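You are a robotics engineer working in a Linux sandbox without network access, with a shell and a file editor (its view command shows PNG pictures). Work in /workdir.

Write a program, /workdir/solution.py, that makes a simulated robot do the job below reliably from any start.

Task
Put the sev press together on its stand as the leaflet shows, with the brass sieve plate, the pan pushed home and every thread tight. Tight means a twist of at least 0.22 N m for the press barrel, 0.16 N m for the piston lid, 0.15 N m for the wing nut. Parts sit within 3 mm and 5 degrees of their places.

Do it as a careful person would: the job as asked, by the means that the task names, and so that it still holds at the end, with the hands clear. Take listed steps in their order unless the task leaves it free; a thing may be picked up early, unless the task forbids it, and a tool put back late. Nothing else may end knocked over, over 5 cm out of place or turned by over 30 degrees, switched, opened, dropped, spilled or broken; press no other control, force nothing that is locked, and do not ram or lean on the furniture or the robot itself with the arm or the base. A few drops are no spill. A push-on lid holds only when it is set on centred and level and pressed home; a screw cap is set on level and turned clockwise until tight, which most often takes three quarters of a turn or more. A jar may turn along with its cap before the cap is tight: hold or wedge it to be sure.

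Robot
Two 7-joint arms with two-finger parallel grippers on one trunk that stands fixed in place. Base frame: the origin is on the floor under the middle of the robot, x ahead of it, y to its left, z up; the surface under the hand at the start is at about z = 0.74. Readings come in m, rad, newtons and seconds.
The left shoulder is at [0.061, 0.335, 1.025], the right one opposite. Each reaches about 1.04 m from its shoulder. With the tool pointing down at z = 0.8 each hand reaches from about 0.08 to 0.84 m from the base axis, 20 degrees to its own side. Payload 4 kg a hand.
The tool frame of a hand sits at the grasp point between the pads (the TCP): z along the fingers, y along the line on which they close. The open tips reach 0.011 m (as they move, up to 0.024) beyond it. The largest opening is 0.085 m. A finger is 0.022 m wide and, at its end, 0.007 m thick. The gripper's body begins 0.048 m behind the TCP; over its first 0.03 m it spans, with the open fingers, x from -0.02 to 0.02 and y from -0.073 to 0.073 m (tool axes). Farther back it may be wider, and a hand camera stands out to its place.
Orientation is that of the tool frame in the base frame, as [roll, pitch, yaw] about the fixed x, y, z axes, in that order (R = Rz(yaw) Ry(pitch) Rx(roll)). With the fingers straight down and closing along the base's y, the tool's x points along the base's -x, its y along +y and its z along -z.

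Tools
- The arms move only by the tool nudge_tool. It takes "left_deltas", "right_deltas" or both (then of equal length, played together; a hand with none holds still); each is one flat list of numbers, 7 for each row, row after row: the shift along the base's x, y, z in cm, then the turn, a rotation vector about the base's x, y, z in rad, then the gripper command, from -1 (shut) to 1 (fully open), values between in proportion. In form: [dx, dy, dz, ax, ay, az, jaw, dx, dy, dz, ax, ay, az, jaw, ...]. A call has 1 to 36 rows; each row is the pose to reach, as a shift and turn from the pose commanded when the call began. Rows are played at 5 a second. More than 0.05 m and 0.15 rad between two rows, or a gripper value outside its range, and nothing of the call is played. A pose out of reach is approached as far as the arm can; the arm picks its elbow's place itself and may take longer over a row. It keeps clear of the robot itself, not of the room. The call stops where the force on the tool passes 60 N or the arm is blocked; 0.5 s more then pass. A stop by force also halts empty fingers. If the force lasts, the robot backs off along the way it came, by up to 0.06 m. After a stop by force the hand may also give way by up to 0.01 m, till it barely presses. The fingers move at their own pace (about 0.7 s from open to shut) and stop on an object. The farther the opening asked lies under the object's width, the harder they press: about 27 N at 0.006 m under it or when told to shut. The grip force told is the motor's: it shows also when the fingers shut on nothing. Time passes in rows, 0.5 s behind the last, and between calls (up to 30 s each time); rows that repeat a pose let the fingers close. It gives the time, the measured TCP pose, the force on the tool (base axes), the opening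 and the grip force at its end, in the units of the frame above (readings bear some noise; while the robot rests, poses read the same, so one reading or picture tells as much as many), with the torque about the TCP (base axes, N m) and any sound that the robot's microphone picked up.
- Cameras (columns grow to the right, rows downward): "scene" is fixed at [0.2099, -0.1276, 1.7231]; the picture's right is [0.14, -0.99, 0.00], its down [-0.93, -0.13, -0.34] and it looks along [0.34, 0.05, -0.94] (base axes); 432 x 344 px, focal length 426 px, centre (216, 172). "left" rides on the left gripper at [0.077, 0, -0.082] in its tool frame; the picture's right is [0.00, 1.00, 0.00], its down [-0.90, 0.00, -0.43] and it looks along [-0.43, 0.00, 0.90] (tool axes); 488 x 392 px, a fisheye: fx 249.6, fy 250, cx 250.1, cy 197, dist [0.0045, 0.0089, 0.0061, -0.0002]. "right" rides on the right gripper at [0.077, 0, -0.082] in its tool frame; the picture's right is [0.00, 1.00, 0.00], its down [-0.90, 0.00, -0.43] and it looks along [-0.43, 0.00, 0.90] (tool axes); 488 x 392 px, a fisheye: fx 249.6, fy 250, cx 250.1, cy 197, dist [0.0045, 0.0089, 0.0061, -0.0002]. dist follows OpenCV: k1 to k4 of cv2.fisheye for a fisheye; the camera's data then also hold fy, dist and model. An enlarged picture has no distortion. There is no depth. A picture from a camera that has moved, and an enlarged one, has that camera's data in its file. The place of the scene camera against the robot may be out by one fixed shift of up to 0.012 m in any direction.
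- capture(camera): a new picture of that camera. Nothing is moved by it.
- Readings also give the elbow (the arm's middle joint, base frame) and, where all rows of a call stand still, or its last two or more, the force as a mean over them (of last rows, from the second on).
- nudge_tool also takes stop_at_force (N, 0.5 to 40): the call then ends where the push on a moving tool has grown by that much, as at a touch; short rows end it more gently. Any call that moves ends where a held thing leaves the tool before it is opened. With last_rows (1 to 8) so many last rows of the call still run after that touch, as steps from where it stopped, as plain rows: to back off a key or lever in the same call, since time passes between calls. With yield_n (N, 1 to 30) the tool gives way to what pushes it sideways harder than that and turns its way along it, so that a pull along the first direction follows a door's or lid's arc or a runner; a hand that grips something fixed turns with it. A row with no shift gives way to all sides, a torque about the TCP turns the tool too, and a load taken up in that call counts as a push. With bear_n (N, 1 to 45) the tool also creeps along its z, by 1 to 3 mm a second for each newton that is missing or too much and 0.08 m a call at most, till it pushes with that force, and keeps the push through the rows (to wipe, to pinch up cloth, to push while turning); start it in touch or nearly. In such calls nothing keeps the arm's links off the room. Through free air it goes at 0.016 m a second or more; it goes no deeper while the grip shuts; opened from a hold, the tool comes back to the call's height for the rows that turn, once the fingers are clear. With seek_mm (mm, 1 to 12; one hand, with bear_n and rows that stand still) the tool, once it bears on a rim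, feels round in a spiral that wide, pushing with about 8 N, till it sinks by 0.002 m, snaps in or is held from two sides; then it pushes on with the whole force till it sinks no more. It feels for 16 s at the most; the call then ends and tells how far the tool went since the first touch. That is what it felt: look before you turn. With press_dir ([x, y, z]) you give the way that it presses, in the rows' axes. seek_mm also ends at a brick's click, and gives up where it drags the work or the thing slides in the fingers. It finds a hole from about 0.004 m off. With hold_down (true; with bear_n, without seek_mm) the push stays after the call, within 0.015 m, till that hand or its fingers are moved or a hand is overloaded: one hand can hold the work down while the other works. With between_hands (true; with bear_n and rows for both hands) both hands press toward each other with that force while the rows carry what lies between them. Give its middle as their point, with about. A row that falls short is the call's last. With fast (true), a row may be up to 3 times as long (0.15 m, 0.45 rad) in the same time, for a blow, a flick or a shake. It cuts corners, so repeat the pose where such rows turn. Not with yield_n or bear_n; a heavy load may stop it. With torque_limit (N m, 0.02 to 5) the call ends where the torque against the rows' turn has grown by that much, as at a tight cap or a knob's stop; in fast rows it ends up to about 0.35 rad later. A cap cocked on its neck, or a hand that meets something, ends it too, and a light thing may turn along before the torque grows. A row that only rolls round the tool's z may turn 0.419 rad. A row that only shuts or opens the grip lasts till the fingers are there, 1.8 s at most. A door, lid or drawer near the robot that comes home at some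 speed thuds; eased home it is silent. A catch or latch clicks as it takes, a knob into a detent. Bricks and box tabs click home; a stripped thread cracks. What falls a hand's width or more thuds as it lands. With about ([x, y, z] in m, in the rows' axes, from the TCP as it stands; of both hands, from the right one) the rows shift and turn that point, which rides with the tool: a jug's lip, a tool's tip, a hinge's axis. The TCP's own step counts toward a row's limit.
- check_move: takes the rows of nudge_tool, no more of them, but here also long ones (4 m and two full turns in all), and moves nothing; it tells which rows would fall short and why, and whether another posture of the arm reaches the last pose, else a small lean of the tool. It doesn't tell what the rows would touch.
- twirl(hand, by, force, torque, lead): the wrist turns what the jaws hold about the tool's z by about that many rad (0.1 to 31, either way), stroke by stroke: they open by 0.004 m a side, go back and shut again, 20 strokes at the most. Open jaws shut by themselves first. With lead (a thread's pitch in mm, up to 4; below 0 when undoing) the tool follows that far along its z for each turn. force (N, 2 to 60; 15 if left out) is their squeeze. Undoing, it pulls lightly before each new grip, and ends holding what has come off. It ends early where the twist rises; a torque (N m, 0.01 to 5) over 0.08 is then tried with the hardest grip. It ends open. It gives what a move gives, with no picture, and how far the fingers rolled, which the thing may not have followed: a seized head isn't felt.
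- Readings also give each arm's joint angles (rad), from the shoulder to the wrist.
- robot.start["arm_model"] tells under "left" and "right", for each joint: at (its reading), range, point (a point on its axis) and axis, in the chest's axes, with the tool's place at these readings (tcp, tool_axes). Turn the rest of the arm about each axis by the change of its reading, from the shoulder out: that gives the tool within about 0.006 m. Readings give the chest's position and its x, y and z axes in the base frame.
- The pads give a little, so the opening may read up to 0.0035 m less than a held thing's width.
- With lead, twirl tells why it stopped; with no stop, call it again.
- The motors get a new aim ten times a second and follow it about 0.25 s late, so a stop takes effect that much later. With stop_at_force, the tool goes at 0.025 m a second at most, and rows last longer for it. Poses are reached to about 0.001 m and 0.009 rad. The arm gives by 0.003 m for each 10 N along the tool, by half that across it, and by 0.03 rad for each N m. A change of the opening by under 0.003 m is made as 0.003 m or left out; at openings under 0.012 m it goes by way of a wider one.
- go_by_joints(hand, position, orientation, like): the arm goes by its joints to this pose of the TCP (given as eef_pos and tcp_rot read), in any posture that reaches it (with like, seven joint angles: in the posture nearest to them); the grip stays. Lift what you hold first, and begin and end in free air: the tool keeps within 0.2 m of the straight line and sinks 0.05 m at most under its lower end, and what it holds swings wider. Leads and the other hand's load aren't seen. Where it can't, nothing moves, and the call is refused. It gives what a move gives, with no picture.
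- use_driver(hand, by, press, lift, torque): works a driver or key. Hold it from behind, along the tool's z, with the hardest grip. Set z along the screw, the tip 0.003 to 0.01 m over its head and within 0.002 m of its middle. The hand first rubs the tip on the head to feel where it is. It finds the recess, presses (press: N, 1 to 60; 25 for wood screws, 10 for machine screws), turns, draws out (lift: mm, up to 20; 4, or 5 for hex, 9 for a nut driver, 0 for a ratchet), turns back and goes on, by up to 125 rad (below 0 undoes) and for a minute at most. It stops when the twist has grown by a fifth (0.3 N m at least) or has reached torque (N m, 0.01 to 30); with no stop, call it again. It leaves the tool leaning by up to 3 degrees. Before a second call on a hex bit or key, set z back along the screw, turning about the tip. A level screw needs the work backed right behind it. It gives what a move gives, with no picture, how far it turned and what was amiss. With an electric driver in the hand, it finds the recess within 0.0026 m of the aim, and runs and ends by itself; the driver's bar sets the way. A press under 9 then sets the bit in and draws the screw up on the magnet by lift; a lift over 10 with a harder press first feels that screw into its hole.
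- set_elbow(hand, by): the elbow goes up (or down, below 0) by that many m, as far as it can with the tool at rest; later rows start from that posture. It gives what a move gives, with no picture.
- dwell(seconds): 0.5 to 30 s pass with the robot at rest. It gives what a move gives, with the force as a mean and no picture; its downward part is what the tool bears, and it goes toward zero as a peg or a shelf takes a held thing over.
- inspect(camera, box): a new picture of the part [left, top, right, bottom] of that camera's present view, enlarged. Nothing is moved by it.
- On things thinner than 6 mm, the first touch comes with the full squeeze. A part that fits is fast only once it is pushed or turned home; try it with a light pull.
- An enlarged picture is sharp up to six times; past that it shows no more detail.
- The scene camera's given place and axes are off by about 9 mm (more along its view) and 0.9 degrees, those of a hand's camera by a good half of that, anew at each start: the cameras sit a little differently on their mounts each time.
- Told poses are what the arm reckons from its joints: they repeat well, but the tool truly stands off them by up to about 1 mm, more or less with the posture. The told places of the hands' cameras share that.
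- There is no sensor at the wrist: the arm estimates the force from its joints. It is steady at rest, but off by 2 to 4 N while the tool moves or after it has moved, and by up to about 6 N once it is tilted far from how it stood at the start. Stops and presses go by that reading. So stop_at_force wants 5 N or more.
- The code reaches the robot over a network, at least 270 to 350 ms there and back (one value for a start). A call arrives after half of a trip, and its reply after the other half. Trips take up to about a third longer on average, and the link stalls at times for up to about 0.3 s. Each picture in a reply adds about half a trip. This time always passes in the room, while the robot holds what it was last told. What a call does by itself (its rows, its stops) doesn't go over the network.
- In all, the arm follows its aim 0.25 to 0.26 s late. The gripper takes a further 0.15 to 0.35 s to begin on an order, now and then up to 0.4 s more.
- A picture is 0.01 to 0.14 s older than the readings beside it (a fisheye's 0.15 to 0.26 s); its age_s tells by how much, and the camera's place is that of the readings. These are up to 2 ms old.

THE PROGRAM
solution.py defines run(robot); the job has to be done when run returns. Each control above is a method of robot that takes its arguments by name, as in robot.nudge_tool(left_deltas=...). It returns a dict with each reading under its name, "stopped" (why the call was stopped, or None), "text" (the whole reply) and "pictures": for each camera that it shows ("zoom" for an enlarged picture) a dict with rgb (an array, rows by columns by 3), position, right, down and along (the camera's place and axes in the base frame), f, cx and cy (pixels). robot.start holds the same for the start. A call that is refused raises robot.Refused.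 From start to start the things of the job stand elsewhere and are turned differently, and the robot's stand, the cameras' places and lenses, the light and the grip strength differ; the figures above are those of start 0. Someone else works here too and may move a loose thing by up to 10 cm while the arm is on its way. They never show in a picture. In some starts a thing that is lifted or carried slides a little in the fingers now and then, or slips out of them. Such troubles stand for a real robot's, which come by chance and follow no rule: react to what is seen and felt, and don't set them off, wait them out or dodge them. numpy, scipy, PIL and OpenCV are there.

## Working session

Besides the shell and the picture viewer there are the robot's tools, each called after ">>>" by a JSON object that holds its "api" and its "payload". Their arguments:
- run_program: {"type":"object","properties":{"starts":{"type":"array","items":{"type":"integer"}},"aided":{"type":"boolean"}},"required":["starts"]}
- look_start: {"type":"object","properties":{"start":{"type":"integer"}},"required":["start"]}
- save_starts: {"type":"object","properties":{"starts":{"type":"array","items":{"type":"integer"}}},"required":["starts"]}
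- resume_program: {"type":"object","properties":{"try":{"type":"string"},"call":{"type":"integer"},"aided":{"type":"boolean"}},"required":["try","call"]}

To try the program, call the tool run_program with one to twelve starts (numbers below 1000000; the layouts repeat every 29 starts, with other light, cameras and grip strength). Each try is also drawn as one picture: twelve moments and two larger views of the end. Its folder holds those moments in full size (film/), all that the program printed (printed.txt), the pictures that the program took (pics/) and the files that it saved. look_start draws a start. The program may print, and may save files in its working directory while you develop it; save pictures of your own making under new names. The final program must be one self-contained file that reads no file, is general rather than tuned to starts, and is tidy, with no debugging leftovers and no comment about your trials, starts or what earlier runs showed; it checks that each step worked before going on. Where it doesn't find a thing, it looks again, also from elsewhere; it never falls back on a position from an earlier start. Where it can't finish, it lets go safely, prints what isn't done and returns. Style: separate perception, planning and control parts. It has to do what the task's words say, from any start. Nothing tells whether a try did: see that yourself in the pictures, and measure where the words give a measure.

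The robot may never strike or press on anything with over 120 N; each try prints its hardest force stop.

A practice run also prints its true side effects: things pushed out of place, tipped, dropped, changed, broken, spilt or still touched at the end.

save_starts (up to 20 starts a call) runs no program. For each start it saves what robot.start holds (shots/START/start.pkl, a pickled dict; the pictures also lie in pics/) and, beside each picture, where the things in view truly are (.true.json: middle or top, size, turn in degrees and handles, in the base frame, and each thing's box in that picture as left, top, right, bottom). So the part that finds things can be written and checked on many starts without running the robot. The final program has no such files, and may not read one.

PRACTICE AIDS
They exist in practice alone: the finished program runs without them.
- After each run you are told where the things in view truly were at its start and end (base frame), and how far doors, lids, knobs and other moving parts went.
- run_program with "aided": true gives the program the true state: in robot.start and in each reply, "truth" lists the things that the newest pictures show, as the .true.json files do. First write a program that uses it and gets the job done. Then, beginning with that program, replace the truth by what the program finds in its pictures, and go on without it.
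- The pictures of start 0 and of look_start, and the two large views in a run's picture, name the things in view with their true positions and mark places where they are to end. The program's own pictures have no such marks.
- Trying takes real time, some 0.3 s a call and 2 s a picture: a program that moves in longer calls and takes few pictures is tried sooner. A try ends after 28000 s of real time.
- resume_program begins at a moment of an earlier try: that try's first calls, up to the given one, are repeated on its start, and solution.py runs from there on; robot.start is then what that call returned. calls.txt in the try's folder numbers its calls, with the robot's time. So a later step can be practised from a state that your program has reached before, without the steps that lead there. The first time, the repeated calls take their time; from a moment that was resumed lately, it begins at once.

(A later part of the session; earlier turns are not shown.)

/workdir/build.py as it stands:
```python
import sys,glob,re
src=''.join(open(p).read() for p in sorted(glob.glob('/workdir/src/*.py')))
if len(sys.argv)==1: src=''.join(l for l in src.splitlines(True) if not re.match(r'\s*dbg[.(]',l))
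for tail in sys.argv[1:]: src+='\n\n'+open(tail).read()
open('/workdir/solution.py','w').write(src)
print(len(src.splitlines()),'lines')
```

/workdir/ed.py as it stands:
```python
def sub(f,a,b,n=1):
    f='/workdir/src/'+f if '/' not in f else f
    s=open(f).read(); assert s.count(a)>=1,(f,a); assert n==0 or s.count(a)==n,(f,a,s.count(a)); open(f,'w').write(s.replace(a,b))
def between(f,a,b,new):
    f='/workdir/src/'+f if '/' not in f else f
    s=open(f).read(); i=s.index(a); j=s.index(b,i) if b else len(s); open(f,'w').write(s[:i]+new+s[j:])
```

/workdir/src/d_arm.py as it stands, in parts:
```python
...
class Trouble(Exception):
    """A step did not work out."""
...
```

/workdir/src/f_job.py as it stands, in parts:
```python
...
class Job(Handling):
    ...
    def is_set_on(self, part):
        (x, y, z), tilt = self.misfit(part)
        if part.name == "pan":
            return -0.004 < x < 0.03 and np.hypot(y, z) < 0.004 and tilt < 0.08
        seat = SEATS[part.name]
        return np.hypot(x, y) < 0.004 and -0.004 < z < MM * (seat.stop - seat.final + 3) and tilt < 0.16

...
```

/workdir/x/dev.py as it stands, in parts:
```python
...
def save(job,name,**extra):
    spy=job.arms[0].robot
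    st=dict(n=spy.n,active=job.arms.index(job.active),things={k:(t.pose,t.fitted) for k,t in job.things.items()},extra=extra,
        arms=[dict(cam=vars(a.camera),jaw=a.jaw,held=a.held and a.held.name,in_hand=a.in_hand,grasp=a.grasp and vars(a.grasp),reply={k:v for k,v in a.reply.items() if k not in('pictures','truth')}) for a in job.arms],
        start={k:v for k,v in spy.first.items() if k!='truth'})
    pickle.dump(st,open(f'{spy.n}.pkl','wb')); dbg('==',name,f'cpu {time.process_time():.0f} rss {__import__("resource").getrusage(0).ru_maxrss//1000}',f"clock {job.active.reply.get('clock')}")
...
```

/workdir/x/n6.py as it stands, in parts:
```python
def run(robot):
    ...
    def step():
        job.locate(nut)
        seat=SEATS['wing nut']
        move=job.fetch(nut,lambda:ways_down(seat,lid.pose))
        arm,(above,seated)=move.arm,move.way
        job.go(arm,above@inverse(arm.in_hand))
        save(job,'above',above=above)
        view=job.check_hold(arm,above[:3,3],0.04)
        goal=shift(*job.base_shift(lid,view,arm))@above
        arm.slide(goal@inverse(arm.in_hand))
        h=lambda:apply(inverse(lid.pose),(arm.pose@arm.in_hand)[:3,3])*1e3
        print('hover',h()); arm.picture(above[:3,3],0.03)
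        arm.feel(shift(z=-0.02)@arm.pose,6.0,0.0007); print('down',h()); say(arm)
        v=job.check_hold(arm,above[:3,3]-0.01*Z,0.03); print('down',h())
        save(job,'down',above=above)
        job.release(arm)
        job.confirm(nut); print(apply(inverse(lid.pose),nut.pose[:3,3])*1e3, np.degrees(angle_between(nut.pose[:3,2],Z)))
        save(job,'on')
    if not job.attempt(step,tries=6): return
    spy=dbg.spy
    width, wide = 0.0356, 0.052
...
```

```bash
cd /workdir && cat src/a_geometry.py src/a_things.py
```

```text
"""Assembles the sev press: pan, cup, sieve plate, barrel, lid, crank and wing nut on the stand.

The file has five parts: geometry (shapes of the things and the hand), perception (poses from
pictures), planning (reach, clearance, grasps), control (arm moves) and the job itself.
Poses are 4 x 4 matrices in the base frame. Shapes are written in mm; all else is in m.
"""
import functools
import itertools
import math
from dataclasses import dataclass

import cv2
import numpy as np
from scipy.spatial.transform import Rotation

# ======================================================================================
# Geometry
# ======================================================================================

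MM = 0.001
X, Y, Z = np.eye(3)
TABLE = 0.74
WIDEST = 0.085
MOUNT = np.array([[0, -0.90254, -0.43061, 0.077], [1, 0, 0, 0], [0, -0.43061, 0.90254, -0.082], [0, 0, 0, 1]])
DOWN = np.diag([-1.0, 1.0, -1.0, 1.0])
BRASS, STEEL, GREEN, RED, WOOD, BLACK, PAPER = range(7)


def unit(v):
    v = np.asarray(v, float)
    return v / np.maximum(np.linalg.norm(v, axis=-1, keepdims=True), 1e-12)


def wrap(angle, period=2 * np.pi):
    return (angle + period / 2) % period - period / 2


def pose_of(rotation=None, position=(0, 0, 0)):
    pose = np.eye(4)
    if rotation is not None:
        pose[:3, :3] = rotation
    pose[:3, 3] = position
    return pose


def shift(x=0.0, y=0.0, z=0.0):
    return pose_of(position=(x, y, z))


def turn(rotvec, about=(0, 0, 0)):
    rotation = cv2.Rodrigues(np.asarray(rotvec, float))[0]
    return pose_of(rotation, np.asarray(about) - rotation @ about)


def inverse(pose):
    return pose_of(pose[:3, :3].T, -pose[:3, :3].T @ pose[:3, 3])


def apply(pose, points):
    return np.asarray(points) @ pose[:3, :3].T + pose[:3, 3]


def rotvec_between(start, end):
    """The turn, about base axes, that takes one pose's axes to the other's."""
    return Rotation.from_matrix(end[:3, :3] @ start[:3, :3].T).as_rotvec()


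def swing(a, b):
    """The shortest turn that takes direction a to direction b."""
    normal = np.cross(a, b)
    return unit(normal) * angle_between(a, b)


def angle_between(a, b):
    return float(np.arctan2(np.linalg.norm(np.cross(a, b)), np.dot(a, b)))


def heading(vector):
    return float(np.arctan2(vector[1], vector[0]))


def level(angle):
    return np.array([np.cos(angle), np.sin(angle), 0.0])


def circle(radius, centre=(0, 0), sides=None):
    angles = np.linspace(0, 2 * np.pi, sides or (36 if radius > 12 else 20), endpoint=False)
    return np.column_stack([np.cos(angles), np.sin(angles)]) * radius + centre


def rectangle(x, y, corner=0.0):
    centres = [(x[1] - corner, y[1] - corner), (x[0] + corner, y[1] - corner),
               (x[0] + corner, y[0] + corner), (x[1] - corner, y[0] + corner)]
    arc = np.linspace(0, np.pi / 2, 5) if corner else [0.0]
    return np.array([centre + corner * level(k * np.pi / 2 + a)[:2]
                     for k, centre in enumerate(centres) for a in arc])


class Prism:
    """A convex outline (counter-clockwise, mm) drawn out along z, with an optional hole."""

    def __init__(self, outline, z, material, hole=None, rounding=0.4, frame=None):
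        self.outline = np.asarray(outline, float) * MM
        self.hole = None if hole is None else np.asarray(hole, float) * MM
        self.z = np.asarray(z, float) * MM
        self.material = material
        self.rounding = rounding * MM
        self.frame = np.eye(4) if frame is None else frame
        caps = np.array([[0, 0, -1, -self.z[0]], [0, 0, 1, self.z[1]]])
        self.planes = self._placed(np.vstack([self._sides(self.outline), caps]))
        self.hole_planes = None if hole is None else self._placed(self._sides(self.hole))
        self.corners = apply(self.frame, [[*p, z] for z in self.z for p in self.outline])

    @staticmethod
    def _sides(outline):
        along = unit(np.roll(outline, -1, axis=0) - outline)
        normals = np.column_stack([along[:, 1], -along[:, 0], np.zeros(len(along))])
        return np.column_stack([normals, np.sum(normals[:, :2] * outline, axis=1)])

    def _placed(self, planes):
        normals = planes[:, :3] @ self.frame[:3, :3].T
        return np.column_stack([normals, planes[:, 3] + normals @ self.frame[:3, 3]])

    def distance(self, points):
        """A lower bound of each point's distance from the body; negative inside."""
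        gap = (points @ self.planes[:, :3].T - self.planes[:, 3]).max(axis=1)
        if self.hole is None:
            return gap
        inner = (points @ self.hole_planes[:, :3].T - self.hole_planes[:, 3]).max(axis=1)
        return np.maximum(gap, -inner)

    def entry(self, eye, rays):
        """How far each ray from the eye runs before it meets the body (inf for a miss)."""
        near, far = self._span(self.planes, eye, rays)
        if self.hole is not None:
            hole_near, hole_far = self._span(self.hole_planes, eye, rays)
            near = np.where((hole_near <= near) & (near < hole_far), hole_far, near)
        return np.where((near < far) & (far > 0), near, np.inf)

    @staticmethod
    def _span(planes, eye, rays):
        rate = rays @ planes[:, :3].T + 1e-12
        reach = (planes[:, 3] - planes[:, :3] @ eye) / rate
        return (np.where(rate < 0, reach, -np.inf).max(axis=1),
                np.where(rate > 0, reach, np.inf).min(axis=1))

    def edges(self, step):
        """Samples along all edges: point, tangent and the normals of the two faces."""
        rows = []
        heights = self.z[0] + self._spread(self.z[1] - self.z[0], step)
        for outline, sign in ((self.outline, 1), (self.hole, -1)):
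            if outline is None:
                continue
            normals = sign * self._sides(outline)[:, :3]
            legs = np.roll(outline, -1, axis=0) - outline
            ends = np.cumsum(np.linalg.norm(legs, axis=1))
            for run in self._spread(ends[-1], step):
                k = np.searchsorted(ends, run)
                along = unit(legs[k])
                point = outline[k] + legs[k] - (ends[k] - run) * along
                rows += [[*point, z, *along, 0, *normals[k], *cap]
                         for z, cap in zip(self.z, (-Z, Z))]
            if sign > 0:
                rows += [[*point, z, *Z, *normals[k], *normals[k - 1]]
                         for k, point in enumerate(outline) for z in heights]
        rows = np.array(rows).reshape(-1, 4, 3) @ self.frame[:3, :3].T
        rows[:, 0] += self.frame[:3, 3]
        return rows

    @staticmethod
    def _spread(length, step):
        count = int(length / step + 1.0137)
        return (np.arange(count) + 0.5) * length / count


def box(x, y, z, material, **options):
    return Prism(rectangle(sorted(x), sorted(y)), z, material, **options)


def tube(radius, z, material, bore=0.0, centre=(0, 0), **options):
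    hole = circle(bore, centre) if bore else None
    return Prism(circle(radius, centre), z, material, hole, **options)


@dataclass
class Edges:
    """Edge samples of a shape that one eye can see, in the shape's frame."""
    points: np.ndarray
    across: np.ndarray
    material: np.ndarray
    outline: np.ndarray
    contour: np.ndarray
    index: np.ndarray

    def take(self, chosen):
        return Edges(*(values[chosen] for values in vars(self).values()))


class Shape:
    """A rigid union of prisms."""

    def __init__(self, prisms, step=2.0):
        self.prisms = prisms
        self.step = step * MM
        samples, owners = [], []
        for k, prism in enumerate(prisms):
            rows = prism.edges(self.step)
            buried = np.zeros(len(rows), bool)
            for other in prisms[:k] + prisms[k + 1:]:
                for a, b in ((1, -1), (-1, 1)):
                    probe = rows[:, 0] + 0.15 * MM * (a * rows[:, 2] + b * rows[:, 3])
                    buried |= other.distance(probe) < 0
            samples.append(rows[~buried])
            owners += [k] * len(samples[-1])
        self.points, self.tangents, self.face_a, self.face_b = np.vstack(samples).transpose(1, 0, 2)
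        self.material = np.array([prism.material for prism in prisms])[owners]
        self.rounding = np.array([prism.rounding for prism in prisms])[owners, None]
        self.corners = np.vstack([prism.corners for prism in prisms])
        self.low, self.high = self.corners.min(axis=0), self.corners.max(axis=0)
        self.centre = (self.low + self.high) / 2
        self.radius = np.linalg.norm(self.corners - self.centre, axis=1).max()
        spaced = np.unique(np.round(self.points / (4 * MM)), axis=0, return_index=True)[1]
        self.probes = np.vstack([self.points[spaced], self.corners])

    def distance(self, points):
        return np.min([prism.distance(points) for prism in self.prisms], axis=0)

    def entry(self, eye, rays):
        return np.min([prism.entry(eye, rays) for prism in self.prisms], axis=0)

    def lowest(self, pose):
        return float((self.corners @ pose[2, :3]).min() + pose[2, 3])

    def seen_from(self, eye, every=1):
        """The edges that face the eye and that the shape itself does not hide."""
        rays = self.points - eye
        front_a = np.sum(rays * self.face_a, axis=1) < 0
        front_b = np.sum(rays * self.face_b, axis=1) < 0
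        bend = np.sum(self.face_a * self.face_b, axis=1)
        index = np.flatnonzero((front_a != front_b) | (front_a & front_b & (bend < 0.7)))[::every]
        contour = (front_a != front_b)[index]
        outward = self.face_a[index] + self.face_b[index]
        across = unit(np.cross(self.tangents[index], rays[index]))
        across *= np.where(np.sum(across * outward, axis=1) < 0, -1, 1)[:, None]
        bulge = np.where(contour[:, None], across, unit(outward))
        points = self.points[index] + self.rounding[index] * (bulge - outward / (1 + bend[index, None]))
        probes = self.points[index] + 0.25 * MM * bulge - eye
        depth = np.linalg.norm(probes, axis=1)
        hit = self.entry(eye, probes / depth[:, None])
        edges = Edges(points, across, self.material[index], contour & np.isinf(hit), contour, index)
        return edges.take(hit > depth - 0.3 * MM)


def gap_between(body, other, limit):
    """The distance between two (shape, pose) bodies, or limit if it is at least that."""
    relative = inverse(other[1]) @ body[1]
    apart = np.linalg.norm(apply(relative, body[0].centre) - other[0].centre)
    if apart > body[0].radius + other[0].radius + limit:
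        return limit
    for moved, fixed, pose in ((body[0], other[0], relative), (other[0], body[0], inverse(relative))):
        points = apply(pose, moved.probes)
        near = np.all((points > fixed.low - limit) & (points < fixed.high + limit), axis=1)
        if near.any():
            limit = min(limit, float(fixed.distance(points[near]).min()))
    return limit


def stand_shape():
    prisms = [box((-50, 105), (-70, 70), (3, 7.5), GREEN, rounding=1.2),
              box((20, 30), (-5, 5), (0, 3), GREEN),
              tube(45, (55.7, 66), GREEN, bore=29.4, rounding=0.8),
              box((-48.8, -42.2), (-41.7, 41.7), (7.5, 28.5), GREEN, rounding=1.0)]
    for side in (1, -1):
        prisms += [box((-29.7, 29.7), (side * 42.2, side * 53.7), (7.5, 66), GREEN, rounding=1.2),
                   box((-22.3, 22.3), (side * 36, side * 44), (55.7, 66), GREEN, rounding=1.0)]
        prisms += [box((end * 6.7, end * 14.9), (side * 33, side * 50), (66, 74.1), GREEN, rounding=1.2)
                   for end in (1, -1)]
    return Shape(prisms, 3.0)


def pan_shape():
    inner = rectangle((-48.7, 48.7), (-39.2, 39.2), 7.2)
    return Shape([Prism(rectangle((-50, 50), (-40.5, 40.5), 8.5), (3, 18), STEEL, inner, rounding=0.3),
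                  Prism(rectangle((-49, 49), (-39.5, 39.5), 7.5), (0, 3.2), STEEL, rounding=3.0),
                  box((50, 53.4), (-13, 13), (6.4, 42), STEEL)], 2.5)


def cup_shape():
    lugs = [box((side * 27, side * 42.8), (-5.9, 5.9), (10, 17.9), BRASS, rounding=0.6) for side in (1, -1)]
    return Shape([tube(29.05, (7, 24), BRASS, bore=25.8, rounding=0.8),
                  tube(28.7, (0, 8), BRASS, bore=19)] + lugs)


def plate_shape(material):
    return Shape([tube(24.7, (0, 2.7), material, rounding=0.8)], 1.5)


def barrel_shape():
    return Shape([tube(25, (0, 75), BRASS, bore=22.5, rounding=0.8)])


def board_shape(half, fittings=()):
    return Shape([box((-half, half), (-half, half), (0, 10), WOOD, rounding=1.0), *fittings], 5.0)


def railed_board_shape():
    return board_shape(100, [box((-66, -54), (5, 85), (10, 17), WOOD), tube(2.8, (10, 17), WOOD, centre=(-60, -60))])


def leaflet_shape():
    lean = turn(Y * 0.47)
    return Shape([box((-2, 0), (-210, 210), (0, 297), PAPER, frame=lean)], 6.0)


def spindle_prisms():
    """The top of the lid's spindle: the collar, the square for the crank and the stud for the nut."""
    return [tube(9, (54.9, 58), STEEL),
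            box((-3.9, 3.9), (-3.9, 3.9), (58, 67.4), STEEL, rounding=0.2),
            tube(3, (67.4, 79.5), STEEL, rounding=1.2)]


def lid_shape():
    return Shape([tube(21, (0, 9), STEEL, rounding=1.5),
                  tube(29.7, (5.8, 21.5), BRASS, rounding=1.5),
                  tube(10.1, (21.5, 30.6), BRASS, rounding=0.8),
                  tube(6.1, (30.6, 54.9), STEEL), *spindle_prisms()], 1.5)


def crank_shape():
    hole = rectangle((-4.7, 4.7), (-4.7, 4.7))
    return Shape([box((-9.8, 9.8), (-9.8, 9.8), (0, 11), STEEL, hole=hole),
                  box((9, 69.8), (-6.5, 6.5), (0, 5.2), STEEL),
                  tube(8.7, (8, 38.3), RED, centre=(62, 0), rounding=4.0)], 1.5)


def nut_shape():
    wing = [(7, 2.4), (17, 8.4), (17.8, 20.8), (11.2, 20.8), (7, 12.4)]
    wings = [Prism(wing, (-2, 2), BRASS, frame=turn(Z * side) @ turn(X * np.pi / 2)) for side in (0, np.pi)]
    return Shape([tube(7.6, (0, 11.7), BRASS, bore=3.1, rounding=0.8)] + wings, 1.0)


@dataclass(eq=False)
class Thing:
    """A thing on the table. match is the agreement with pictures that a true pose reaches; folds
    counts its like turns about z (0: round); tilts are the turns from upright in which it can
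    rest; lift is how high above the table it may rest; from a tilt of rock it rights itself."""
    name: str
    shape: Shape
    colour: int
    match: float
    folds: int = 1
    tilts: tuple = ()
    lift: float = 0.02
    rock: float = 0.0
    pose: np.ndarray = None
    fitted: bool = False

    @property
    def body(self):
        return self.shape, self.pose

    @property
    def centre(self):
        return apply(self.pose, self.shape.centre)

    def rests(self):
        """Each way to rest on z = 0 over the origin, with the share of a turn after which it repeats."""
        rests = []
        for tilt in ((0, 0, 0), *self.tilts):
            pose = turn(np.radians(tilt)) @ shift(*-self.shape.centre)
            turns = 1 if abs(pose[2, 2]) < 0.999 else 1 / self.folds if self.folds else 0
            rests.append((shift(z=-self.shape.lowest(pose)) @ pose, turns))
        return rests

    def twins(self, pose):
        """The poses that the thing's symmetry makes the same as this one."""
        if not self.folds:
            pose = pose @ turn(Z * (heading(pose[2]) - np.pi / 2))
        count = self.folds or 24
        return np.array([pose @ turn(Z * 2 * np.pi * k / count) for k in range(count)])

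    def turn_between(self, a, b):
        """The least turn between two poses, allowing for the thing's symmetry."""
        tilt = swing(a[:3, 2], b[:3, 2])
        spin = heading((inverse(turn(tilt) @ a) @ b)[:3, 0])
        return np.hypot(np.linalg.norm(tilt), wrap(spin, 2 * np.pi / self.folds) if self.folds else 0)


def press_things():
    return [Thing("stand", stand_shape(), GREEN, 0.40, lift=0),
            Thing("large board", board_shape(110), WOOD, 0.40, 4, lift=0),
            Thing("small board", railed_board_shape(), WOOD, 0.40, 4, lift=0),
            Thing("leaflet", leaflet_shape(), PAPER, 0.35, lift=0),
            Thing("pan", pan_shape(), STEEL, 0.41),
            Thing("cup", cup_shape(), BRASS, 0.48, 2, ((180, 0, 0), (90, 0, 0))),
            Thing("sieve plate", plate_shape(BRASS), BRASS, 0.57, 0),
            Thing("slot plate", plate_shape(STEEL), STEEL, 0.60, 0),
            Thing("barrel", barrel_shape(), BRASS, 0.39, 0, ((90, 0, 0),)),
            Thing("crank", crank_shape(), RED, 0.39, 1, ((90, 0, 0), (-90, 0, 0))),
            Thing("lid", lid_shape(), BRASS, 0.37, 0, ((90, 0, 0), (115, 0, 0))),
            Thing("wing nut", nut_shape(), BRASS, 0.47, 2, ((90, 0, 0), (180, 0, 0)), rock=0.45)]


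def tip_reach(opening):
    """How far the fingertips stand beyond the TCP; they swing forward as they close."""
    return 0.0244 - 0.0572 + np.sqrt(0.0572 ** 2 - (opening / 2 - 0.0051) ** 2)


def pad_prisms(opening):
    half, tip = opening / 2 / MM, tip_reach(opening) / MM
    face = rectangle((-11, 11), (tip - 37.5, tip), 3.0)
    return [Prism(face, sorted((side * half, side * (half + 6.7))), BLACK, frame=turn(X * np.pi / 2), rounding=0.3)
            for side in (1, -1)]


@functools.lru_cache(maxsize=None)
def gripper_shapes(millimetres):
    half, tip = millimetres / 2, tip_reach(millimetres * MM) / MM
    fingers = pad_prisms(millimetres * MM) + [box((-20, 20), (-30, 30), (-85, -48), BLACK)]
    link = [(half + 1, tip - 39), (7, -62), (7, -85), (60 + half / 4, -92 + (42 - half) / 2.2),
            (61 + half / 4, -72 + (42 - half) / 2.2), (half + 33, tip - 38), (half + 14, tip - 36)]
    link = cv2.convexHull(np.float32(link))[:, 0]
    for side in (1, -1):
        fingers += [box((-7.5, 7.5), (side * (half + 6), side * (half + 14)), (tip - 40, tip - 6), BLACK),
                    Prism(link, (-19.5, 19.5), BLACK, frame=turn(Z * side * np.pi / 2) @ turn(X * np.pi / 2))]
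    wrist = [Prism(circle(43, sides=12), (-140, -78), BLACK),
             Prism(circle(56, sides=12), (-310, -138), BLACK),
             box((-63, -36), (-29, 29), (-135, -78), BLACK),
             box((36, 88), (-52, 52), (-176, -131), BLACK),
             box((-20, 20), (-20, 20), (-34, 3), BLACK, frame=shift(0.077, 0, -0.079) @ turn(-Y * 0.445))]
    return Shape(fingers, 6.0), Shape(fingers + wrist, 6.0)


def finger_shape(opening):
    """The part of the hand that its own camera sees."""
    return gripper_shapes(int(round(np.clip(opening, 0, WIDEST) / MM)))[0]


def hand_shape(opening):
    return gripper_shapes(int(round(np.clip(opening, 0, WIDEST) / MM)))[1]
```

```bash
cd /workdir && cat src/b_view.py
```

```text
# ======================================================================================
# Perception
# ======================================================================================

LOOSE = (0.01, 0.01, 0.01, 0.3, 0.3, 0.3)
FLAT = (0.01, 0.01, 0.01, 0.003, 0.003, 0.2)
RESTING = (0.01, 0.01, 0.001, 0.01, 0.01, 0.2)
STILL = (0.001, 0.001, 0.0003, 0.003, 0.003, 0.01)


class Camera:
    """What has been learnt about one camera: its offset on its mount, how its told place differs
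    from what the tool's readings give, and its colour cast."""

    def __init__(self):
        self.offset = np.eye(4)
        self.drift = np.zeros(3)
        self.count = 0
        self.gains = np.ones(3, np.float32)

    def compare(self, picture, tool):
        self.count += 1
        self.drift += (apply(tool, MOUNT[:3, 3]) - picture["position"] - self.drift) / self.count

    def balance(self, rgb):
        """Takes the pale table top, which fills most of the picture, as grey."""
        pixels = cv2.blur(rgb, (5, 5))[::3, ::3].reshape(-1, 3).astype(np.float32) + 1
        pixels = pixels[pixels.min(axis=1) > np.percentile(pixels.min(axis=1), 60)]
        tint = np.median(pixels / pixels.mean(axis=1, keepdims=True), axis=0)
        self.gains = (1 / tint).astype(np.float32)


def ramp(values, low, high):
    return np.clip((values - low) / (high - low), 0, 1)


class View:
    """One picture with its camera's pose, its material maps and the fingers that block it."""

    def __init__(self, picture, camera, opening=None):
        axes = np.column_stack([picture[name] for name in ("right", "down", "along")])
        self.told = pose_of(Rotation.from_matrix(axes).as_matrix(), picture["position"])
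        self.camera = camera
        self.blockers = [] if opening is None else [(finger_shape(opening), self.tool)]
        self.focal = np.array([picture["f"], picture.get("fy", picture["f"])])
        self.middle = np.array([picture["cx"], picture["cy"]]) - 0.5
        self.lens = picture["dist"] if picture.get("model") == "fisheye" else None
        self.raw = picture["rgb"]
        self.size = np.array(self.raw.shape[1::-1])

    @property
    def rgb(self):
        return self.raw.astype(np.float32) / 255 * self.camera.gains

    @property
    def pose(self):
        return shift(*self.camera.drift) @ self.told @ self.camera.offset

    @property
    def tool(self):
        """The tool's pose when the picture was taken; it is steadier than the readings."""
        return shift(*self.camera.drift) @ self.told @ inverse(MOUNT)

    @property
    def eye(self):
        return self.pose[:3, 3]

    def project(self, points):
        local = apply(inverse(self.pose), points)
        if self.lens is None:
            return local[..., :2] / np.maximum(local[..., 2:], 1e-3) * self.focal + self.middle
        spread = np.linalg.norm(local[..., :2], axis=-1, keepdims=True)
        angle = np.arctan2(spread, local[..., 2:])
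        bent = angle * (1 + sum(k * angle ** (2 * n + 2) for n, k in enumerate(self.lens)))
        return unit(local[..., :2]) * bent * self.focal + self.middle

    def inside(self, pixels, margin=3):
        within = np.all((pixels >= margin) & (pixels <= self.size - 1 - margin), axis=-1)
        if self.lens is not None:
            within &= np.linalg.norm(pixels - self.size / 2, axis=-1) < 0.54 * self.size[0]
        return within

    def sees(self, points, others=()):
        """Which points lie in the picture and are not hidden by the hand or by other bodies."""
        visible = self.inside(self.project(points))
        for shape, pose in self.blockers + list(others):
            back = inverse(pose)
            eye = apply(back, self.eye)
            rays = apply(back, points[visible]) - eye
            depth = np.linalg.norm(rays, axis=1)
            visible[visible] = shape.entry(eye, rays / depth[:, None]) > depth - 1.5 * MM
        return visible

    def pixels_per_metre(self, point):
        return self.focal[0] / np.linalg.norm(point - self.eye)

    def share(self, material):
        """How much each pixel's colour looks like the material, from 0 to 1."""
        red, green, blue = cv2.split(cv2.GaussianBlur(self.rgb, (0, 0), 0.8) + 0.02)
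        yellow = (green - blue) / (green + blue)
        warm = (red - green) / (red + green)
        if material == BRASS:
            matt = ramp(yellow, 0.26, 0.38) * ramp(warm, 0.42, 0.34)
            shine = ramp(yellow, 0.05, 0.10) * ramp(warm, 0.055, 0.03) * ramp(green, 0.7, 0.85)
            return np.maximum(matt, shine) * ramp(warm, -0.08, -0.04)
        if material == GREEN:
            return ramp(-warm, 0.06, 0.13) * ramp(yellow, -0.03, 0.02)
        if material == RED:
            return ramp(warm - yellow, 0.06, 0.13) * ramp(warm, 0.1, 0.16)
        if material == WOOD:
            return ramp(yellow, 0.05, 0.10) * ramp(yellow, 0.38, 0.26) * ramp(warm, 0.03, 0.08)
        if material == BLACK:
            return ramp(red + green + blue, 0.9, 0.6) * ramp(np.hypot(yellow, warm), 0.25, 0.15)
        return ramp(np.hypot(yellow, warm), 0.12, 0.07)

    @functools.lru_cache(maxsize=10)
    def slopes(self, blur):
        """Brightness and colour gradients at a blur, relative to the local brightness."""
        mix = np.array([[0.3, 0.55, 0.15], [1.2, -1.2, 0], [0.5, 0.7, -1.2]], np.float32)
        image = cv2.GaussianBlur(self.rgb @ mix.T, (0, 0), blur)
        light = cv2.GaussianBlur(image[..., 0], (0, 0), 2 * blur)[..., None] + 0.1
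        gain = 2.5 * math.hypot(blur, 1.0) / 8 / light
        return [cv2.Sobel(image, -1, *order) * gain for order in ((1, 0), (0, 1))]

    @functools.lru_cache(maxsize=8)
    def ridges(self, blur):
        """Edge strength from 0 to 1 for each of six directions across the edge."""
        gx, gy = self.slopes(blur)
        response = np.array([edge_response(gx, gy, *level(angle)[:2].astype(np.float32))
                             for angle in np.arange(6) * np.pi / 6])
        return response / (response + 0.15)


def blur_step(blur):
    """The nearest of a few blurs, so that the gradients can be used again."""
    return float(2 ** (np.round(2 * np.log2(max(blur, 1.0))) / 2))


def edge_response(gx, gy, nx, ny):
    """How much stronger the gradient is along the direction n than across it."""
    return np.sqrt(np.maximum(((gx * nx + gy * ny) ** 2 - (gy * nx - gx * ny) ** 2).sum(axis=-1), 0))


def sample(image, pixels):
    pixels = pixels.astype(np.float32)
    return cv2.remap(image, pixels[..., 0], pixels[..., 1], cv2.INTER_LINEAR,
                     borderMode=cv2.BORDER_REPLICATE)


@dataclass
class Matches:
    """Picture edges found beside a shape's edges: how far across each lies and how well it suits."""
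    view: View
    edges: Edges
    local: np.ndarray
    across: np.ndarray
    offsets: np.ndarray
    strength: np.ndarray

    def residuals(self, pose, width):
        """Per sample: the remaining gap to the picture's edge, and the weight of that gap."""
        moved = apply(inverse(self.view.pose) @ pose, self.edges.points) - self.local
        gaps = self.offsets - np.sum(moved * self.across, axis=1, keepdims=True)
        likely = self.strength * np.exp(-0.5 * (gaps / width) ** 2)
        total = likely.sum(axis=1)
        weight = total / (total + 0.15) * np.where(self.edges.contour, 1.0, 0.35)
        return (likely * gaps).sum(axis=1) / np.maximum(total, 1e-9), weight

    def jacobian(self, pose, pivot):
        """How the gaps close as the shape shifts and turns about a pivot (base axes)."""
        across = self.across @ self.view.pose[:3, :3].T
        return np.hstack([across, np.cross(apply(pose, self.edges.points) - pivot, across)])


def colour_step(material, inner, outer):
    """How well the colours on both sides of an outline suit a thing of this material."""
    if material in (STEEL, PAPER):
        return 0.15 + inner * (0.85 - 0.3 * outer)
    return 0.2 + 0.8 * np.maximum(inner - outer, 0)


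def match_edges(view, shape, pose, reach, others=(), every=1):
    """Searches the picture across each visible edge of the shape, up to reach on either side."""
    edges = shape.seen_from(apply(inverse(pose), view.eye), every)
    edges = edges.take(view.sees(apply(pose, edges.points), others))
    if len(edges.points) < 4:
        return None
    points, across = apply(pose, edges.points), edges.across @ pose[:3, :3].T
    scale = view.pixels_per_metre(points.mean(axis=0))
    blur = max(1.0, reach * scale / 9)
    count = max(4, int(reach * scale / (0.7 * blur)))
    steps = np.linspace(-1, 1, 2 * count + 1) * max(reach, 3 / scale)
    pixels = view.project(points[:, None] + steps[:, None] * across[:, None])
    along = view.project(points + MM * unit(np.cross(across, points - view.eye))) - pixels[:, count]
    tx, ty = unit(along).T[:, :, None, None]
    gx, gy = (sample(slope, pixels) for slope in view.slopes(blur_step(blur)))
    response = edge_response(gx, gy, -ty, tx)
    strength = response / (response + 0.15) * (response > 0.04) * view.inside(pixels)
    for material in np.unique(edges.material):
        rows = edges.material == material
        share = np.pad(sample(view.share(material), pixels[rows]), ((0, 0), (3, 3)), mode="edge")
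        inner, outer = share[:, :-6], share[:, 6:]
        strength[rows] *= np.where(edges.outline[rows, None], colour_step(material, inner, outer), 0.5)
    left, middle, right = response[:, :-2], response[:, 1:-1], response[:, 2:]
    peaks = strength[:, 1:-1] * ((middle > left) & (middle >= right))
    between = 0.5 * (left - right) / np.minimum(left - 2 * middle + right, -1e-6)
    offsets = steps[1:-1] + np.clip(between, -0.5, 0.5) * (steps[1] - steps[0])
    best = np.argsort(-peaks, axis=1)[:, :4]
    back = inverse(view.pose)
    return Matches(view, edges, apply(back, points), across @ back[:3, :3].T,
                   np.take_along_axis(offsets, best, 1), np.take_along_axis(peaks, best, 1))


def stepped(pose, step, pivot):
    return shift(*step[:3]) @ turn(step[3:], pivot) @ pose


def refine(shape, pose, views, reaches, others=(), spread=LOOSE, axes=np.eye(3), cameras=(), anchors=()):
    """Fits a pose to the edges in the views, searching up to each reach (mm) in turn.

    spread tells how far the pose may be off along and about the axes. The given cameras' offsets
    are fitted too; anchors are (view, shape, pose) of bodies whose places are known.
    """
    size = 6 + 6 * len(cameras)
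    frame = np.kron(np.eye(2), axes)
    prior = np.diag(np.tile([0.01] * 3 + [0.015] * 3, size // 6) ** -2.0)
    prior[:6, :6] = frame @ np.diag(np.asarray(spread, float) ** -2) @ frame.T
    moved = np.zeros(size)
    for reach in np.array(reaches) * MM:
        every = 1 + int(reach / shape.step / 2)
        found = [(match_edges(view, shape, pose, reach, others, every), None) for view in views]
        found += [(match_edges(view, body, place, reach), place) for view, body, place in anchors]
        for width in (reach / 2, reach / 3, reach / 4):
            pivot = apply(pose, shape.centre)
            normal, pull = prior.copy(), -prior @ moved
            for matches, place in found:
                if matches is None:
                    continue
                gaps, weights = matches.residuals(pose if place is None else place, width)
                weights *= 60 / max(len(gaps), 60) / (width ** 2 + (0.3 * MM) ** 2)
                rows = np.zeros((len(gaps), size))
                if place is None:
                    rows[:, :6] = matches.jacobian(pose, pivot)
                if matches.view.camera in cameras:
                    first = 6 + 6 * cameras.index(matches.view.camera)
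                    rows[:, first:first + 6] = -np.hstack([matches.across, np.cross(matches.local, matches.across)])
                normal += rows.T @ (rows * weights[:, None])
                pull += rows.T @ (gaps * weights)
            step = np.linalg.solve(normal, pull)
            moved += step
            pose = stepped(pose, step[:6], pivot)
            for camera, part in zip(cameras, step[6:].reshape(-1, 6)):
                camera.offset = camera.offset @ stepped(np.eye(4), part, np.zeros(3))
    return pose


def agreement(shape, pose, views, others=(), width=0.7 * MM):
    """How much of the shape's visible outline the views bear out, from 0 to 1."""
    scores = []
    for view in views:
        matches = match_edges(view, shape, pose, 2 * width, others)
        if matches is not None and matches.edges.outline.sum() >= 6:
            best = (matches.strength * np.exp(-0.5 * (matches.offsets / width) ** 2)).max(axis=1)
            weights = np.where(matches.edges.outline, 1.0, 0.15)
            scores.append(np.average(best, weights=weights))
    return float(np.prod(scores) ** (1 / len(scores))) if scores else 0.0


@functools.lru_cache(maxsize=None)
def outline_from(shape, direction):
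    edges = shape.seen_from(shape.centre + max(0.27, 2 * shape.radius) * unit(direction))
    chosen = np.flatnonzero(edges.outline)
    return edges.take(chosen[np.linspace(0, len(chosen) - 1, 64).astype(int)])


def scan(view, shape, poses, offsets, cell):
    """Scores the outline at each pose, shifted by each offset; also gives the share in sight."""
    eyes = [apply(inverse(pose), view.eye) - shape.centre for pose in poses]
    outlines = [outline_from(shape, tuple(np.round(6 * unit(eye)))) for eye in eyes]
    points = np.vstack([apply(pose, edges.points) for pose, edges in zip(poses, outlines)])
    across = np.vstack([edges.across @ pose[:3, :3].T for pose, edges in zip(poses, outlines)])
    materials = np.concatenate([edges.material for edges in outlines])
    visible = view.sees(points)
    blur = blur_step(0.6 * cell * view.pixels_per_metre(apply(poses[0], shape.centre)))
    scores = np.zeros((len(points), len(offsets)), np.float32)
    for material in np.unique(materials[visible]):
        rows = visible & (materials == material)
        pixels = view.project(points[rows])
        rates = np.stack([view.project(points[rows] + MM * axis) - pixels for axis in (X, Y, Z)], axis=1) / MM
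        outward = (view.project(points[rows] + cell * across[rows]) - pixels).astype(np.float32)
        places = (pixels[:, None] + offsets @ rates).astype(np.float32)
        ridges = view.ridges(blur)
        sector = np.round(np.arctan2(outward[:, 1], outward[:, 0]) * 6 / np.pi).astype(int) % 6
        column, row = np.moveaxis(np.clip(np.round(places), 0, view.size - 1).astype(int), -1, 0)
        inner, outer = (sample(view.share(material), places + side * outward[:, None]) for side in (-1, 1))
        scores[rows] = ridges[sector[:, None], row, column] * colour_step(material, inner, outer)
    return scores.reshape(len(poses), -1, len(offsets)).mean(axis=1), visible.reshape(len(poses), -1).mean(axis=1)


def best_places(shape, poses, views, offsets, cell):
    """Each pose at its best offset, as (score, pose), best first."""
    places, batch = [], 1 + 6000 // len(offsets)
    for first in range(0, len(poses), batch):
        some = poses[first:first + batch]
        scans = [scan(view, shape, some, offsets, cell) for view in views]
        totals = sum(scores for scores, _ in scans) / (sum(seen for _, seen in scans)[:, None] + 0.15)
        places += [(float(total.max()), shift(*offsets[total.argmax()]) @ pose) for total, pose in zip(totals, some)]
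    return sorted(places, key=lambda place: -place[0])


def grid(radius, cell, heights=None):
    line = np.arange(-int(radius / cell), int(radius / cell) + 1) * cell
    return np.array(list(itertools.product(line, line, line if heights is None else heights)))


def search(thing, views, middle, radius, cell, heights, count):
    """The best few distinct resting poses of a thing round a point, as (score, pose)."""
    poses = []
    for rest, turns in thing.rests:
        steps = max(1, int(turns * thing.shape.radius * 2 * np.pi / (3 * cell))) if turns else 1
        poses += [shift(*middle[:2], TABLE) @ turn(Z * 2 * np.pi * turns * k / steps) @ rest for k in range(steps)]
    found = []
    for score, pose in best_places(thing.shape, poses, views, grid(radius, cell, heights), cell):
        if len(found) < count and all(thing.turn_between(pose, other) > 0.45 for _, other in found):
            found.append((score, pose))
    return found


def tipped(thing, views, pose, cell):
    """The best pose among those tipped a little from the given one."""
    centre = apply(pose, thing.shape.centre)
    poses = [turn(rotvec, centre) @ pose for rotvec in grid(0.35, 0.17, (-0.12, 0, 0.12))]
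    return best_places(thing.shape, poses, views, grid(3.5 * cell, cell), cell)[0][1]


def sightings(thing, views, area):
    """Likely poses of a thing in overview pictures of an area (two corners), best first."""
    cell = float(np.clip(thing.shape.radius / 15, 0.002, 0.005))
    line = np.arange(-1, 1, 0.004 / (0.03 + thing.shape.radius)) * (0.03 + thing.shape.radius)
    patch = np.array(list(itertools.product(line, line, [0])))
    found = []
    for x, y in itertools.product(*(np.arange(low + 0.03, high + 0.03, 0.06) for low, high in zip(*area))):
        middle = np.array([x, y, TABLE + 0.015])
        ring = middle + 0.05 * np.array([level(angle) for angle in range(6)])
        view = max(views, key=lambda v: v.sees(ring).sum() ** 2 * v.pixels_per_metre(middle))
        pixels = view.project(middle + patch)[None]
        traces = sample(view.share(thing.colour), pixels) * sample(view.ridges(1.0).max(axis=0), pixels)
        if view.sees(ring).sum() >= 3 and np.sum(traces * view.inside(pixels) > 0.25) >= 3:
            found += search(thing, [view], middle, 0.032, cell, [thing.lift / 2], 1)
    kept = []
    for score, pose in sorted(found, key=lambda entry: -entry[0]):
        centre = apply(pose, thing.shape.centre)
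        if all(np.linalg.norm(centre - apply(other, thing.shape.centre)) > 0.03 for other in kept):
            kept.append(pose)
    return kept


def laid_flat(thing, pose):
    """The nearest pose in which the thing rests flat, or None if it is well off all of them."""
    ups = [rest[2, :3] for rest, _ in thing.rests]
    if not thing.folds:
        ups = [turn(Z * (heading(pose[2]) - heading(up)))[:3, :3] @ up for up in ups]
    tilt = min((swing(pose[:3, :3] @ up, Z) for up in ups), key=np.linalg.norm)
    return turn(tilt, apply(pose, thing.shape.centre)) @ pose if np.linalg.norm(tilt) < 0.12 else None


def polish(thing, views, pose, others=(), reaches=(2.5, 1.5, 1.2)):
    """Refines a pose, taking it as flat unless a tilt fits clearly better; gives (agreement, pose)."""
    width = 0.7 * MM + thing.shape.radius / 150
    free = refine(thing.shape, pose, views, reaches, others, LOOSE if thing.lift else RESTING)
    fits = [(agreement(thing.shape, free, views, others, width), free)]
    for start in (pose, free) if thing.lift else ():
        flat = laid_flat(thing, start)
        if flat is not None:
            flat = refine(thing.shape, flat, views, reaches, others, FLAT)
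            fits.append((agreement(thing.shape, flat, views, others, width) + 0.03, flat))
    return max(fits, key=lambda fit: fit[0])


def recognise(thing, views, middle, others=(), radius=0.016):
    """The pose near a point that fits close views best, as (agreement, pose)."""
    cell = float(np.clip(thing.shape.radius / 20, 0.0015, 0.005))
    heights = np.linspace(0, thing.lift, 1 + round(thing.lift / 0.005))
    reaches = (3 * cell / MM, 2 * cell / MM, 2.5, 1.5, 1.2)
    poses = [pose for _, pose in search(thing, views, middle, radius, cell, heights, 6 if thing.lift else 2)]
    if thing.lift:
        poses += [tipped(thing, views, pose, cell) for pose in poses]
    fits = [polish(thing, views, pose, others, reaches) for pose in poses]
    return max(((score * (1 - buried((thing.shape, pose), others)), pose) for score, pose in fits),
               key=lambda fit: fit[0])


def buried(body, others):
    """The share of a body that would lie well inside the others."""
    points = apply(body[1], body[0].probes)
    return float(np.mean(np.any([shape.distance(apply(inverse(pose), points)) < -0.002 for shape, pose in others]
                                or [False], axis=0)))


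def knurl_balance(pose, views):
    """How much more ribbed the barrel's upper half is than its lower half, as a logarithm."""
    ribbing = np.full(2, 1e-4)
    for view in views:
        angles = heading(apply(inverse(pose), view.eye)) + np.linspace(-1, 1, 100)
        ring = 25 * np.array([level(angle) for angle in angles])
        for k, low in enumerate((23, 42)):
            points = apply(pose, (ring + np.linspace(low, low + 10, 12)[:, None, None] * Z) * MM)
            line = np.log(sample(view.rgb[..., 1], view.project(points)).mean(axis=0) + 0.05)
            ribs = line - np.convolve(np.pad(line, 4, mode="edge"), np.ones(9) / 9, "valid")
            ribbing[k] += np.median(np.abs(ribs))
    return float(np.log(ribbing[1] / ribbing[0]))


def find_leaflet(shape, views):
    """The pose of the leaflet, which stands at the back of the table and faces the robot."""
    poses = [shift(x, y, TABLE) @ turn(Z * yaw) for x in np.arange(0.7, 1.0, 0.06)
             for y in np.arange(-0.18, 0.2, 0.06) for yaw in np.linspace(-0.2, 0.2, 9)]
    best = best_places(shape, poses, views, grid(0.031, 0.006, [0]), 0.006)[:4]
    fits = [refine(shape, pose, views, (15, 10, 6, 4), spread=RESTING) for _, pose in best]
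    return max(((agreement(shape, pose, views, width=0.003), pose) for pose in fits), key=lambda fit: fit[0])


def fit_camera(stand, views, middle, camera, pads):
    """Fits a camera's offset and the stand's pose to views of the stand; gives (agreement, pose)."""
    camera.offset = np.eye(4)
    pose = search(stand, views, middle, 0.025, 0.007, [0], 1)[0][1]
    for reaches, tilt in (((16, 12, 9, 6, 4, 3), 0.01), ((2, 1.5, 1, 1), 0.005)):
        pose = refine(stand.shape, pose, views, reaches, spread=(0.01, 0.01, 0.001, tilt, tilt, 0.2),
                      cameras=[camera], anchors=pads)
    return agreement(stand.shape, pose, views), pose


def settled(shape, pose, supports):
    """The pose moved up or down onto the table or a support, if it is within 3 mm of resting."""
    points = apply(pose, shape.probes)
    ground = np.full(len(points), TABLE)
    for support, place in supports:
        local = apply(inverse(place), points)
        for prism in support.prisms:
            over = prism.distance(local * [1, 1, 0] + (prism.z[1] - 2 * MM) * Z) < -1.5 * MM
            ground[over] = np.maximum(ground[over], place[2, 3] + prism.z[1])
    gap = (points[:, 2] - ground).min()
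    return shift(z=-gap) @ pose if abs(gap) < 0.003 else pose


def overlaps(body, others):
    """Whether a body takes up much the same place as one of the others."""
    points = apply(body[1], body[0].probes)
    return any(np.mean(shape.distance(apply(inverse(pose), points)) < 0.005) > 0.5 for shape, pose in others)


def share_in_sight(body, view, others):
    shape, pose = body
    edges = shape.seen_from(apply(inverse(pose), view.eye), 3)
    return view.sees(apply(pose, edges.points), others).mean()


def held_pose(shape, expected, view, others):
    """The pose of a thing between the fingers, as (agreement, pose); unless the view shows
    clearly otherwise, it is taken to lie near the expected one."""
    axes = view.tool[:3, :3]
    near = refine(shape, expected, [view], (3, 2, 1.5, 1, 1), others, (0.001, 0.0005, 0.001, 0.01, 0.03, 0.02), axes)
    far = refine(shape, expected, [view], (8, 5, 3, 2, 1.5, 1), others, (0.005, 0.001, 0.005, 0.02, 0.2, 0.05), axes)
    near, far = ((agreement(shape, pose, [view], others), pose) for pose in (near, far))
    return far if far[0] > 1.2 * near[0] else near


def square_turn(lid, views):
    """The turn about the lid's axis that brings its model's square onto the real one: that in
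    which brightness changes most evenly across the square's upper and lower edges."""
    along, across = np.meshgrid(np.linspace(-3.2, 3.2, 17), np.linspace(2.7, 4.9, 12))
    angles = np.radians(np.arange(360))
    scores = np.zeros(len(angles))
    for view, height in itertools.product(views, (58, 67.4)):
        light = np.log(cv2.GaussianBlur(view.rgb[..., 1], (0, 0), 1.0) + 0.2)
        strip = np.stack([across, along, np.full_like(along, height)], axis=-1) * MM
        for k, angle in enumerate(angles):
            steps = np.diff(sample(light, view.project(apply(lid @ turn(Z * angle), strip))), axis=0)
            scores[k] += np.sum(np.mean(np.sign(steps) * np.sqrt(np.abs(steps)), axis=1) ** 2)
    return angles[np.argmax(scores.reshape(4, -1).sum(axis=0))]


def hidden_share(eye, point, radius, bodies):
    """How much of a level disc round a point the bodies hide from an eye."""
    targets = point + radius * np.array([level(angle) for angle in range(6)])
    hidden = np.zeros(len(targets), bool)
    for shape, pose in bodies:
        start, ends = apply(inverse(pose), eye), apply(inverse(pose), targets)
        hidden |= shape.entry(start, unit(ends - start)) < np.linalg.norm(ends - start, axis=1) - 0.01
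    return hidden.mean()
```

```bash
cd /workdir && python - <<'E'
from ed import *
sub('/workdir/x/n6.py',"        save(job,'on')\n","        save(job,'on')\n        if not job.is_set_on(nut): raise Trouble('nut not on')\n")
E
python build.py x/dev.py x/n6.py; ls runs | tail -5
```

```text
2317 lines
031_start0
032_start0
033_start0
034_start0
035_start0
```

>>> {"api": "resume_program", "payload": {"try": "028_start0", "call": 402, "aided": true}}

```text
start 0: the program ran to its end; ended at 1838 s after 241 calls; force stops 0; side effects: none; picture: runs/036_start0/film.png
truly, at the start (base frame, m): press stand middle [0.583, -0.035, 0.777], turned -85.0 degrees; catch pan middle [0.666, 0.234, 0.771], turned -95.0 degrees; lugged cup middle [0.514, 0.175, 0.762], turned -169.0 degrees; brass sieve plate middle [0.603, 0.124, 0.759], turned -95.0 degrees; crank middle [0.507, -0.415, 0.759], turned -22.0 degrees; press barrel middle [0.593, -0.174, 0.775], turned 136.0 degrees; piston lid middle [0.672, -0.327, 0.779], turned -161.0 degrees; wing nut middle [0.605, -0.317, 0.757], turned -98.0 degrees; barrel board middle [0.602, -0.274, 0.748], turned -87.0 degrees; cup and plate board middle [0.619, 0.183, 0.749], turned -95.0 degrees; steel slot plate middle [0.678, 0.118, 0.759], turned -95.0 degrees
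truly, at the end (base frame, m): press stand middle [0.583, -0.035, 0.777], turned -85.0 degrees; catch pan middle [0.6, -0.034, 0.769], turned -85.0 degrees; lugged cup middle [0.61, -0.033, 0.809], turned -85.0 degrees; crank middle [0.653, -0.02, 0.937], turned 23.0 degrees; press barrel middle [0.614, -0.033, 0.845], turned 175.0 degrees; piston lid middle [0.621, -0.032, 0.904], turned -156.0 degrees; wing nut middle [0.626, -0.032, 0.943], turned -108.0 degrees; steel slot plate middle [0.678, 0.118, 0.759], turned -95.0 degrees; cup and plate board middle [0.619, 0.183, 0.749], turned -95.0 degrees; press leaflet middle [0.873, -0.041, 0.873], turned -92.0 degrees; barrel board middle [0.602, -0.274, 0.748], turned -87.0 degrees
34, 0.944] -63 t2 crank 0.942 t1 y23 lid y-157 [] None
0.007 tw -0.20 open 0.0356 F [0.  0.5 0.1] nut [0.605, -0.034, 0.944] -65 t2 crank 0.942 t1 y23 lid y-157 [] None
0.044 tw -0.12 open 0.0356 F [-0.2  0.4  0.1] nut [0.604, -0.034, 0.944] -67 t2 crank 0.942 t1 y23 lid y-157 [] None
0.081 tw -0.15 open 0.0356 F [-0.3  0.4 -0.2] nut [0.605, -0.034, 0.944] -70 t2 crank 0.942 t1 y23 lid y-157 [] None
0.119 tw -0.21 open 0.0356 F [0.1 0.9 0.2] nut [0.605, -0.034, 0.944] -72 t2 crank 0.942 t1 y23 lid y-157 [] None
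0.167 tw -0.15 open 0.0356 F [-0.4  0.1  0.5] nut [0.604, -0.034, 0.944] -74 t2 crank 0.942 t2 y23 lid y-157 [] None
0.207 tw -0.11 open 0.0356 F [-0.2  0.4  1. ] nut [0.604, -0.034, 0.944] -77 t2 crank 0.942 t2 y23 lid y-157 [] None
0.248 tw -0.12 open 0.0356 F [-0.2  0.8  0.6] nut [0.605, -0.034, 0.944] -79 t2 crank 0.942 t1 y23 lid y-157 [] None
0.281 tw -0.21 open 0.0356 F [0.5 1.1 0.4] nut [0.605, -0.034, 0.944] -81 t2 crank 0.942 t1 y23 lid y-157 [] None
0.325 tw -0.19 open 0.0356 F [0.3 0.8 0.5] nut [0.605, -0.034, 0.944] -84 t2 crank 0.942 t1 y23 lid y-157 [] None
0.359 tw -0.14 open 0.0356 F [0.6 0.2 0.1] nut [0.605, -0.034, 0.944] -86 t2 crank 0.942 t1 y23 lid y-157 [] None
0.406 tw -0.18 open 0.0356 F [1.  0.6 0.2] nut [0.604, -0.034, 0.944] -88 t2 crank 0.942 t2 y23 lid y-157 [] None
0.451 tw -0.10 open 0.0356 F [ 1.8 -1.4  0.4] nut [0.604, -0.033, 0.944] -90 t2 crank 0.942 t2 y23 lid y-157 [] None
0.482 tw -0.18 open 0.0356 F [ 0.7 -0.4 -1.6] nut [0.604, -0.034, 0.944] -93 t2 crank 0.942 t2 y23 lid y-157 [] None
0.525 tw -0.10 open 0.0356 F [ 0.4 -0.2 -1.8] nut [0.605, -0.033, 0.944] -95 t2 crank 0.942 t1 y23 lid y-157 [] None
0.561 tw -0.07 open 0.0356 F [ 1.4  0.2 -2.2] nut [0.604, -0.033, 0.944] -97 t2 crank 0.942 t2 y23 lid y-157 [] None
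0.601 tw -0.15 open 0.0356 F [ 0.9  0.4 -1.8] nut [0.605, -0.033, 0.944] -99 t2 crank 0.942 t2 y23 lid y-157 [] None
0.648 tw -0.25 open 0.0356 F [ 1.2  1.1 -2.1] nut [0.605, -0.033, 0.944] -102 t2 crank 0.942 t2 y23 lid y-157 [] None
0.686 tw -0.20 open 0.0356 F [ 1.2  0.5 -1.9] nut [0.605, -0.033, 0.944] -104 t2 crank 0.942 t2 y23 lid y-157 [] None
0.726 tw -0.16 open 0.0356 F [ 1.  -0.4 -1.8] nut [0.605, -0.033, 0.944] -106 t2 crank 0.942 t2 y23 lid y-157 [] None
0.764 tw -0.10 open 0.0356 F [ 1.2 -0.3 -1.6] nut [0.605, -0.033, 0.944] -108 t2 crank 0.942 t2 y23 lid y-157 [] None
(array([ 0.0001, -0.0006,  0.0062]), 0.00033039351828006893) (array([ 0.    , -0.0005,  0.0016]), 0.09594497676641635)
```

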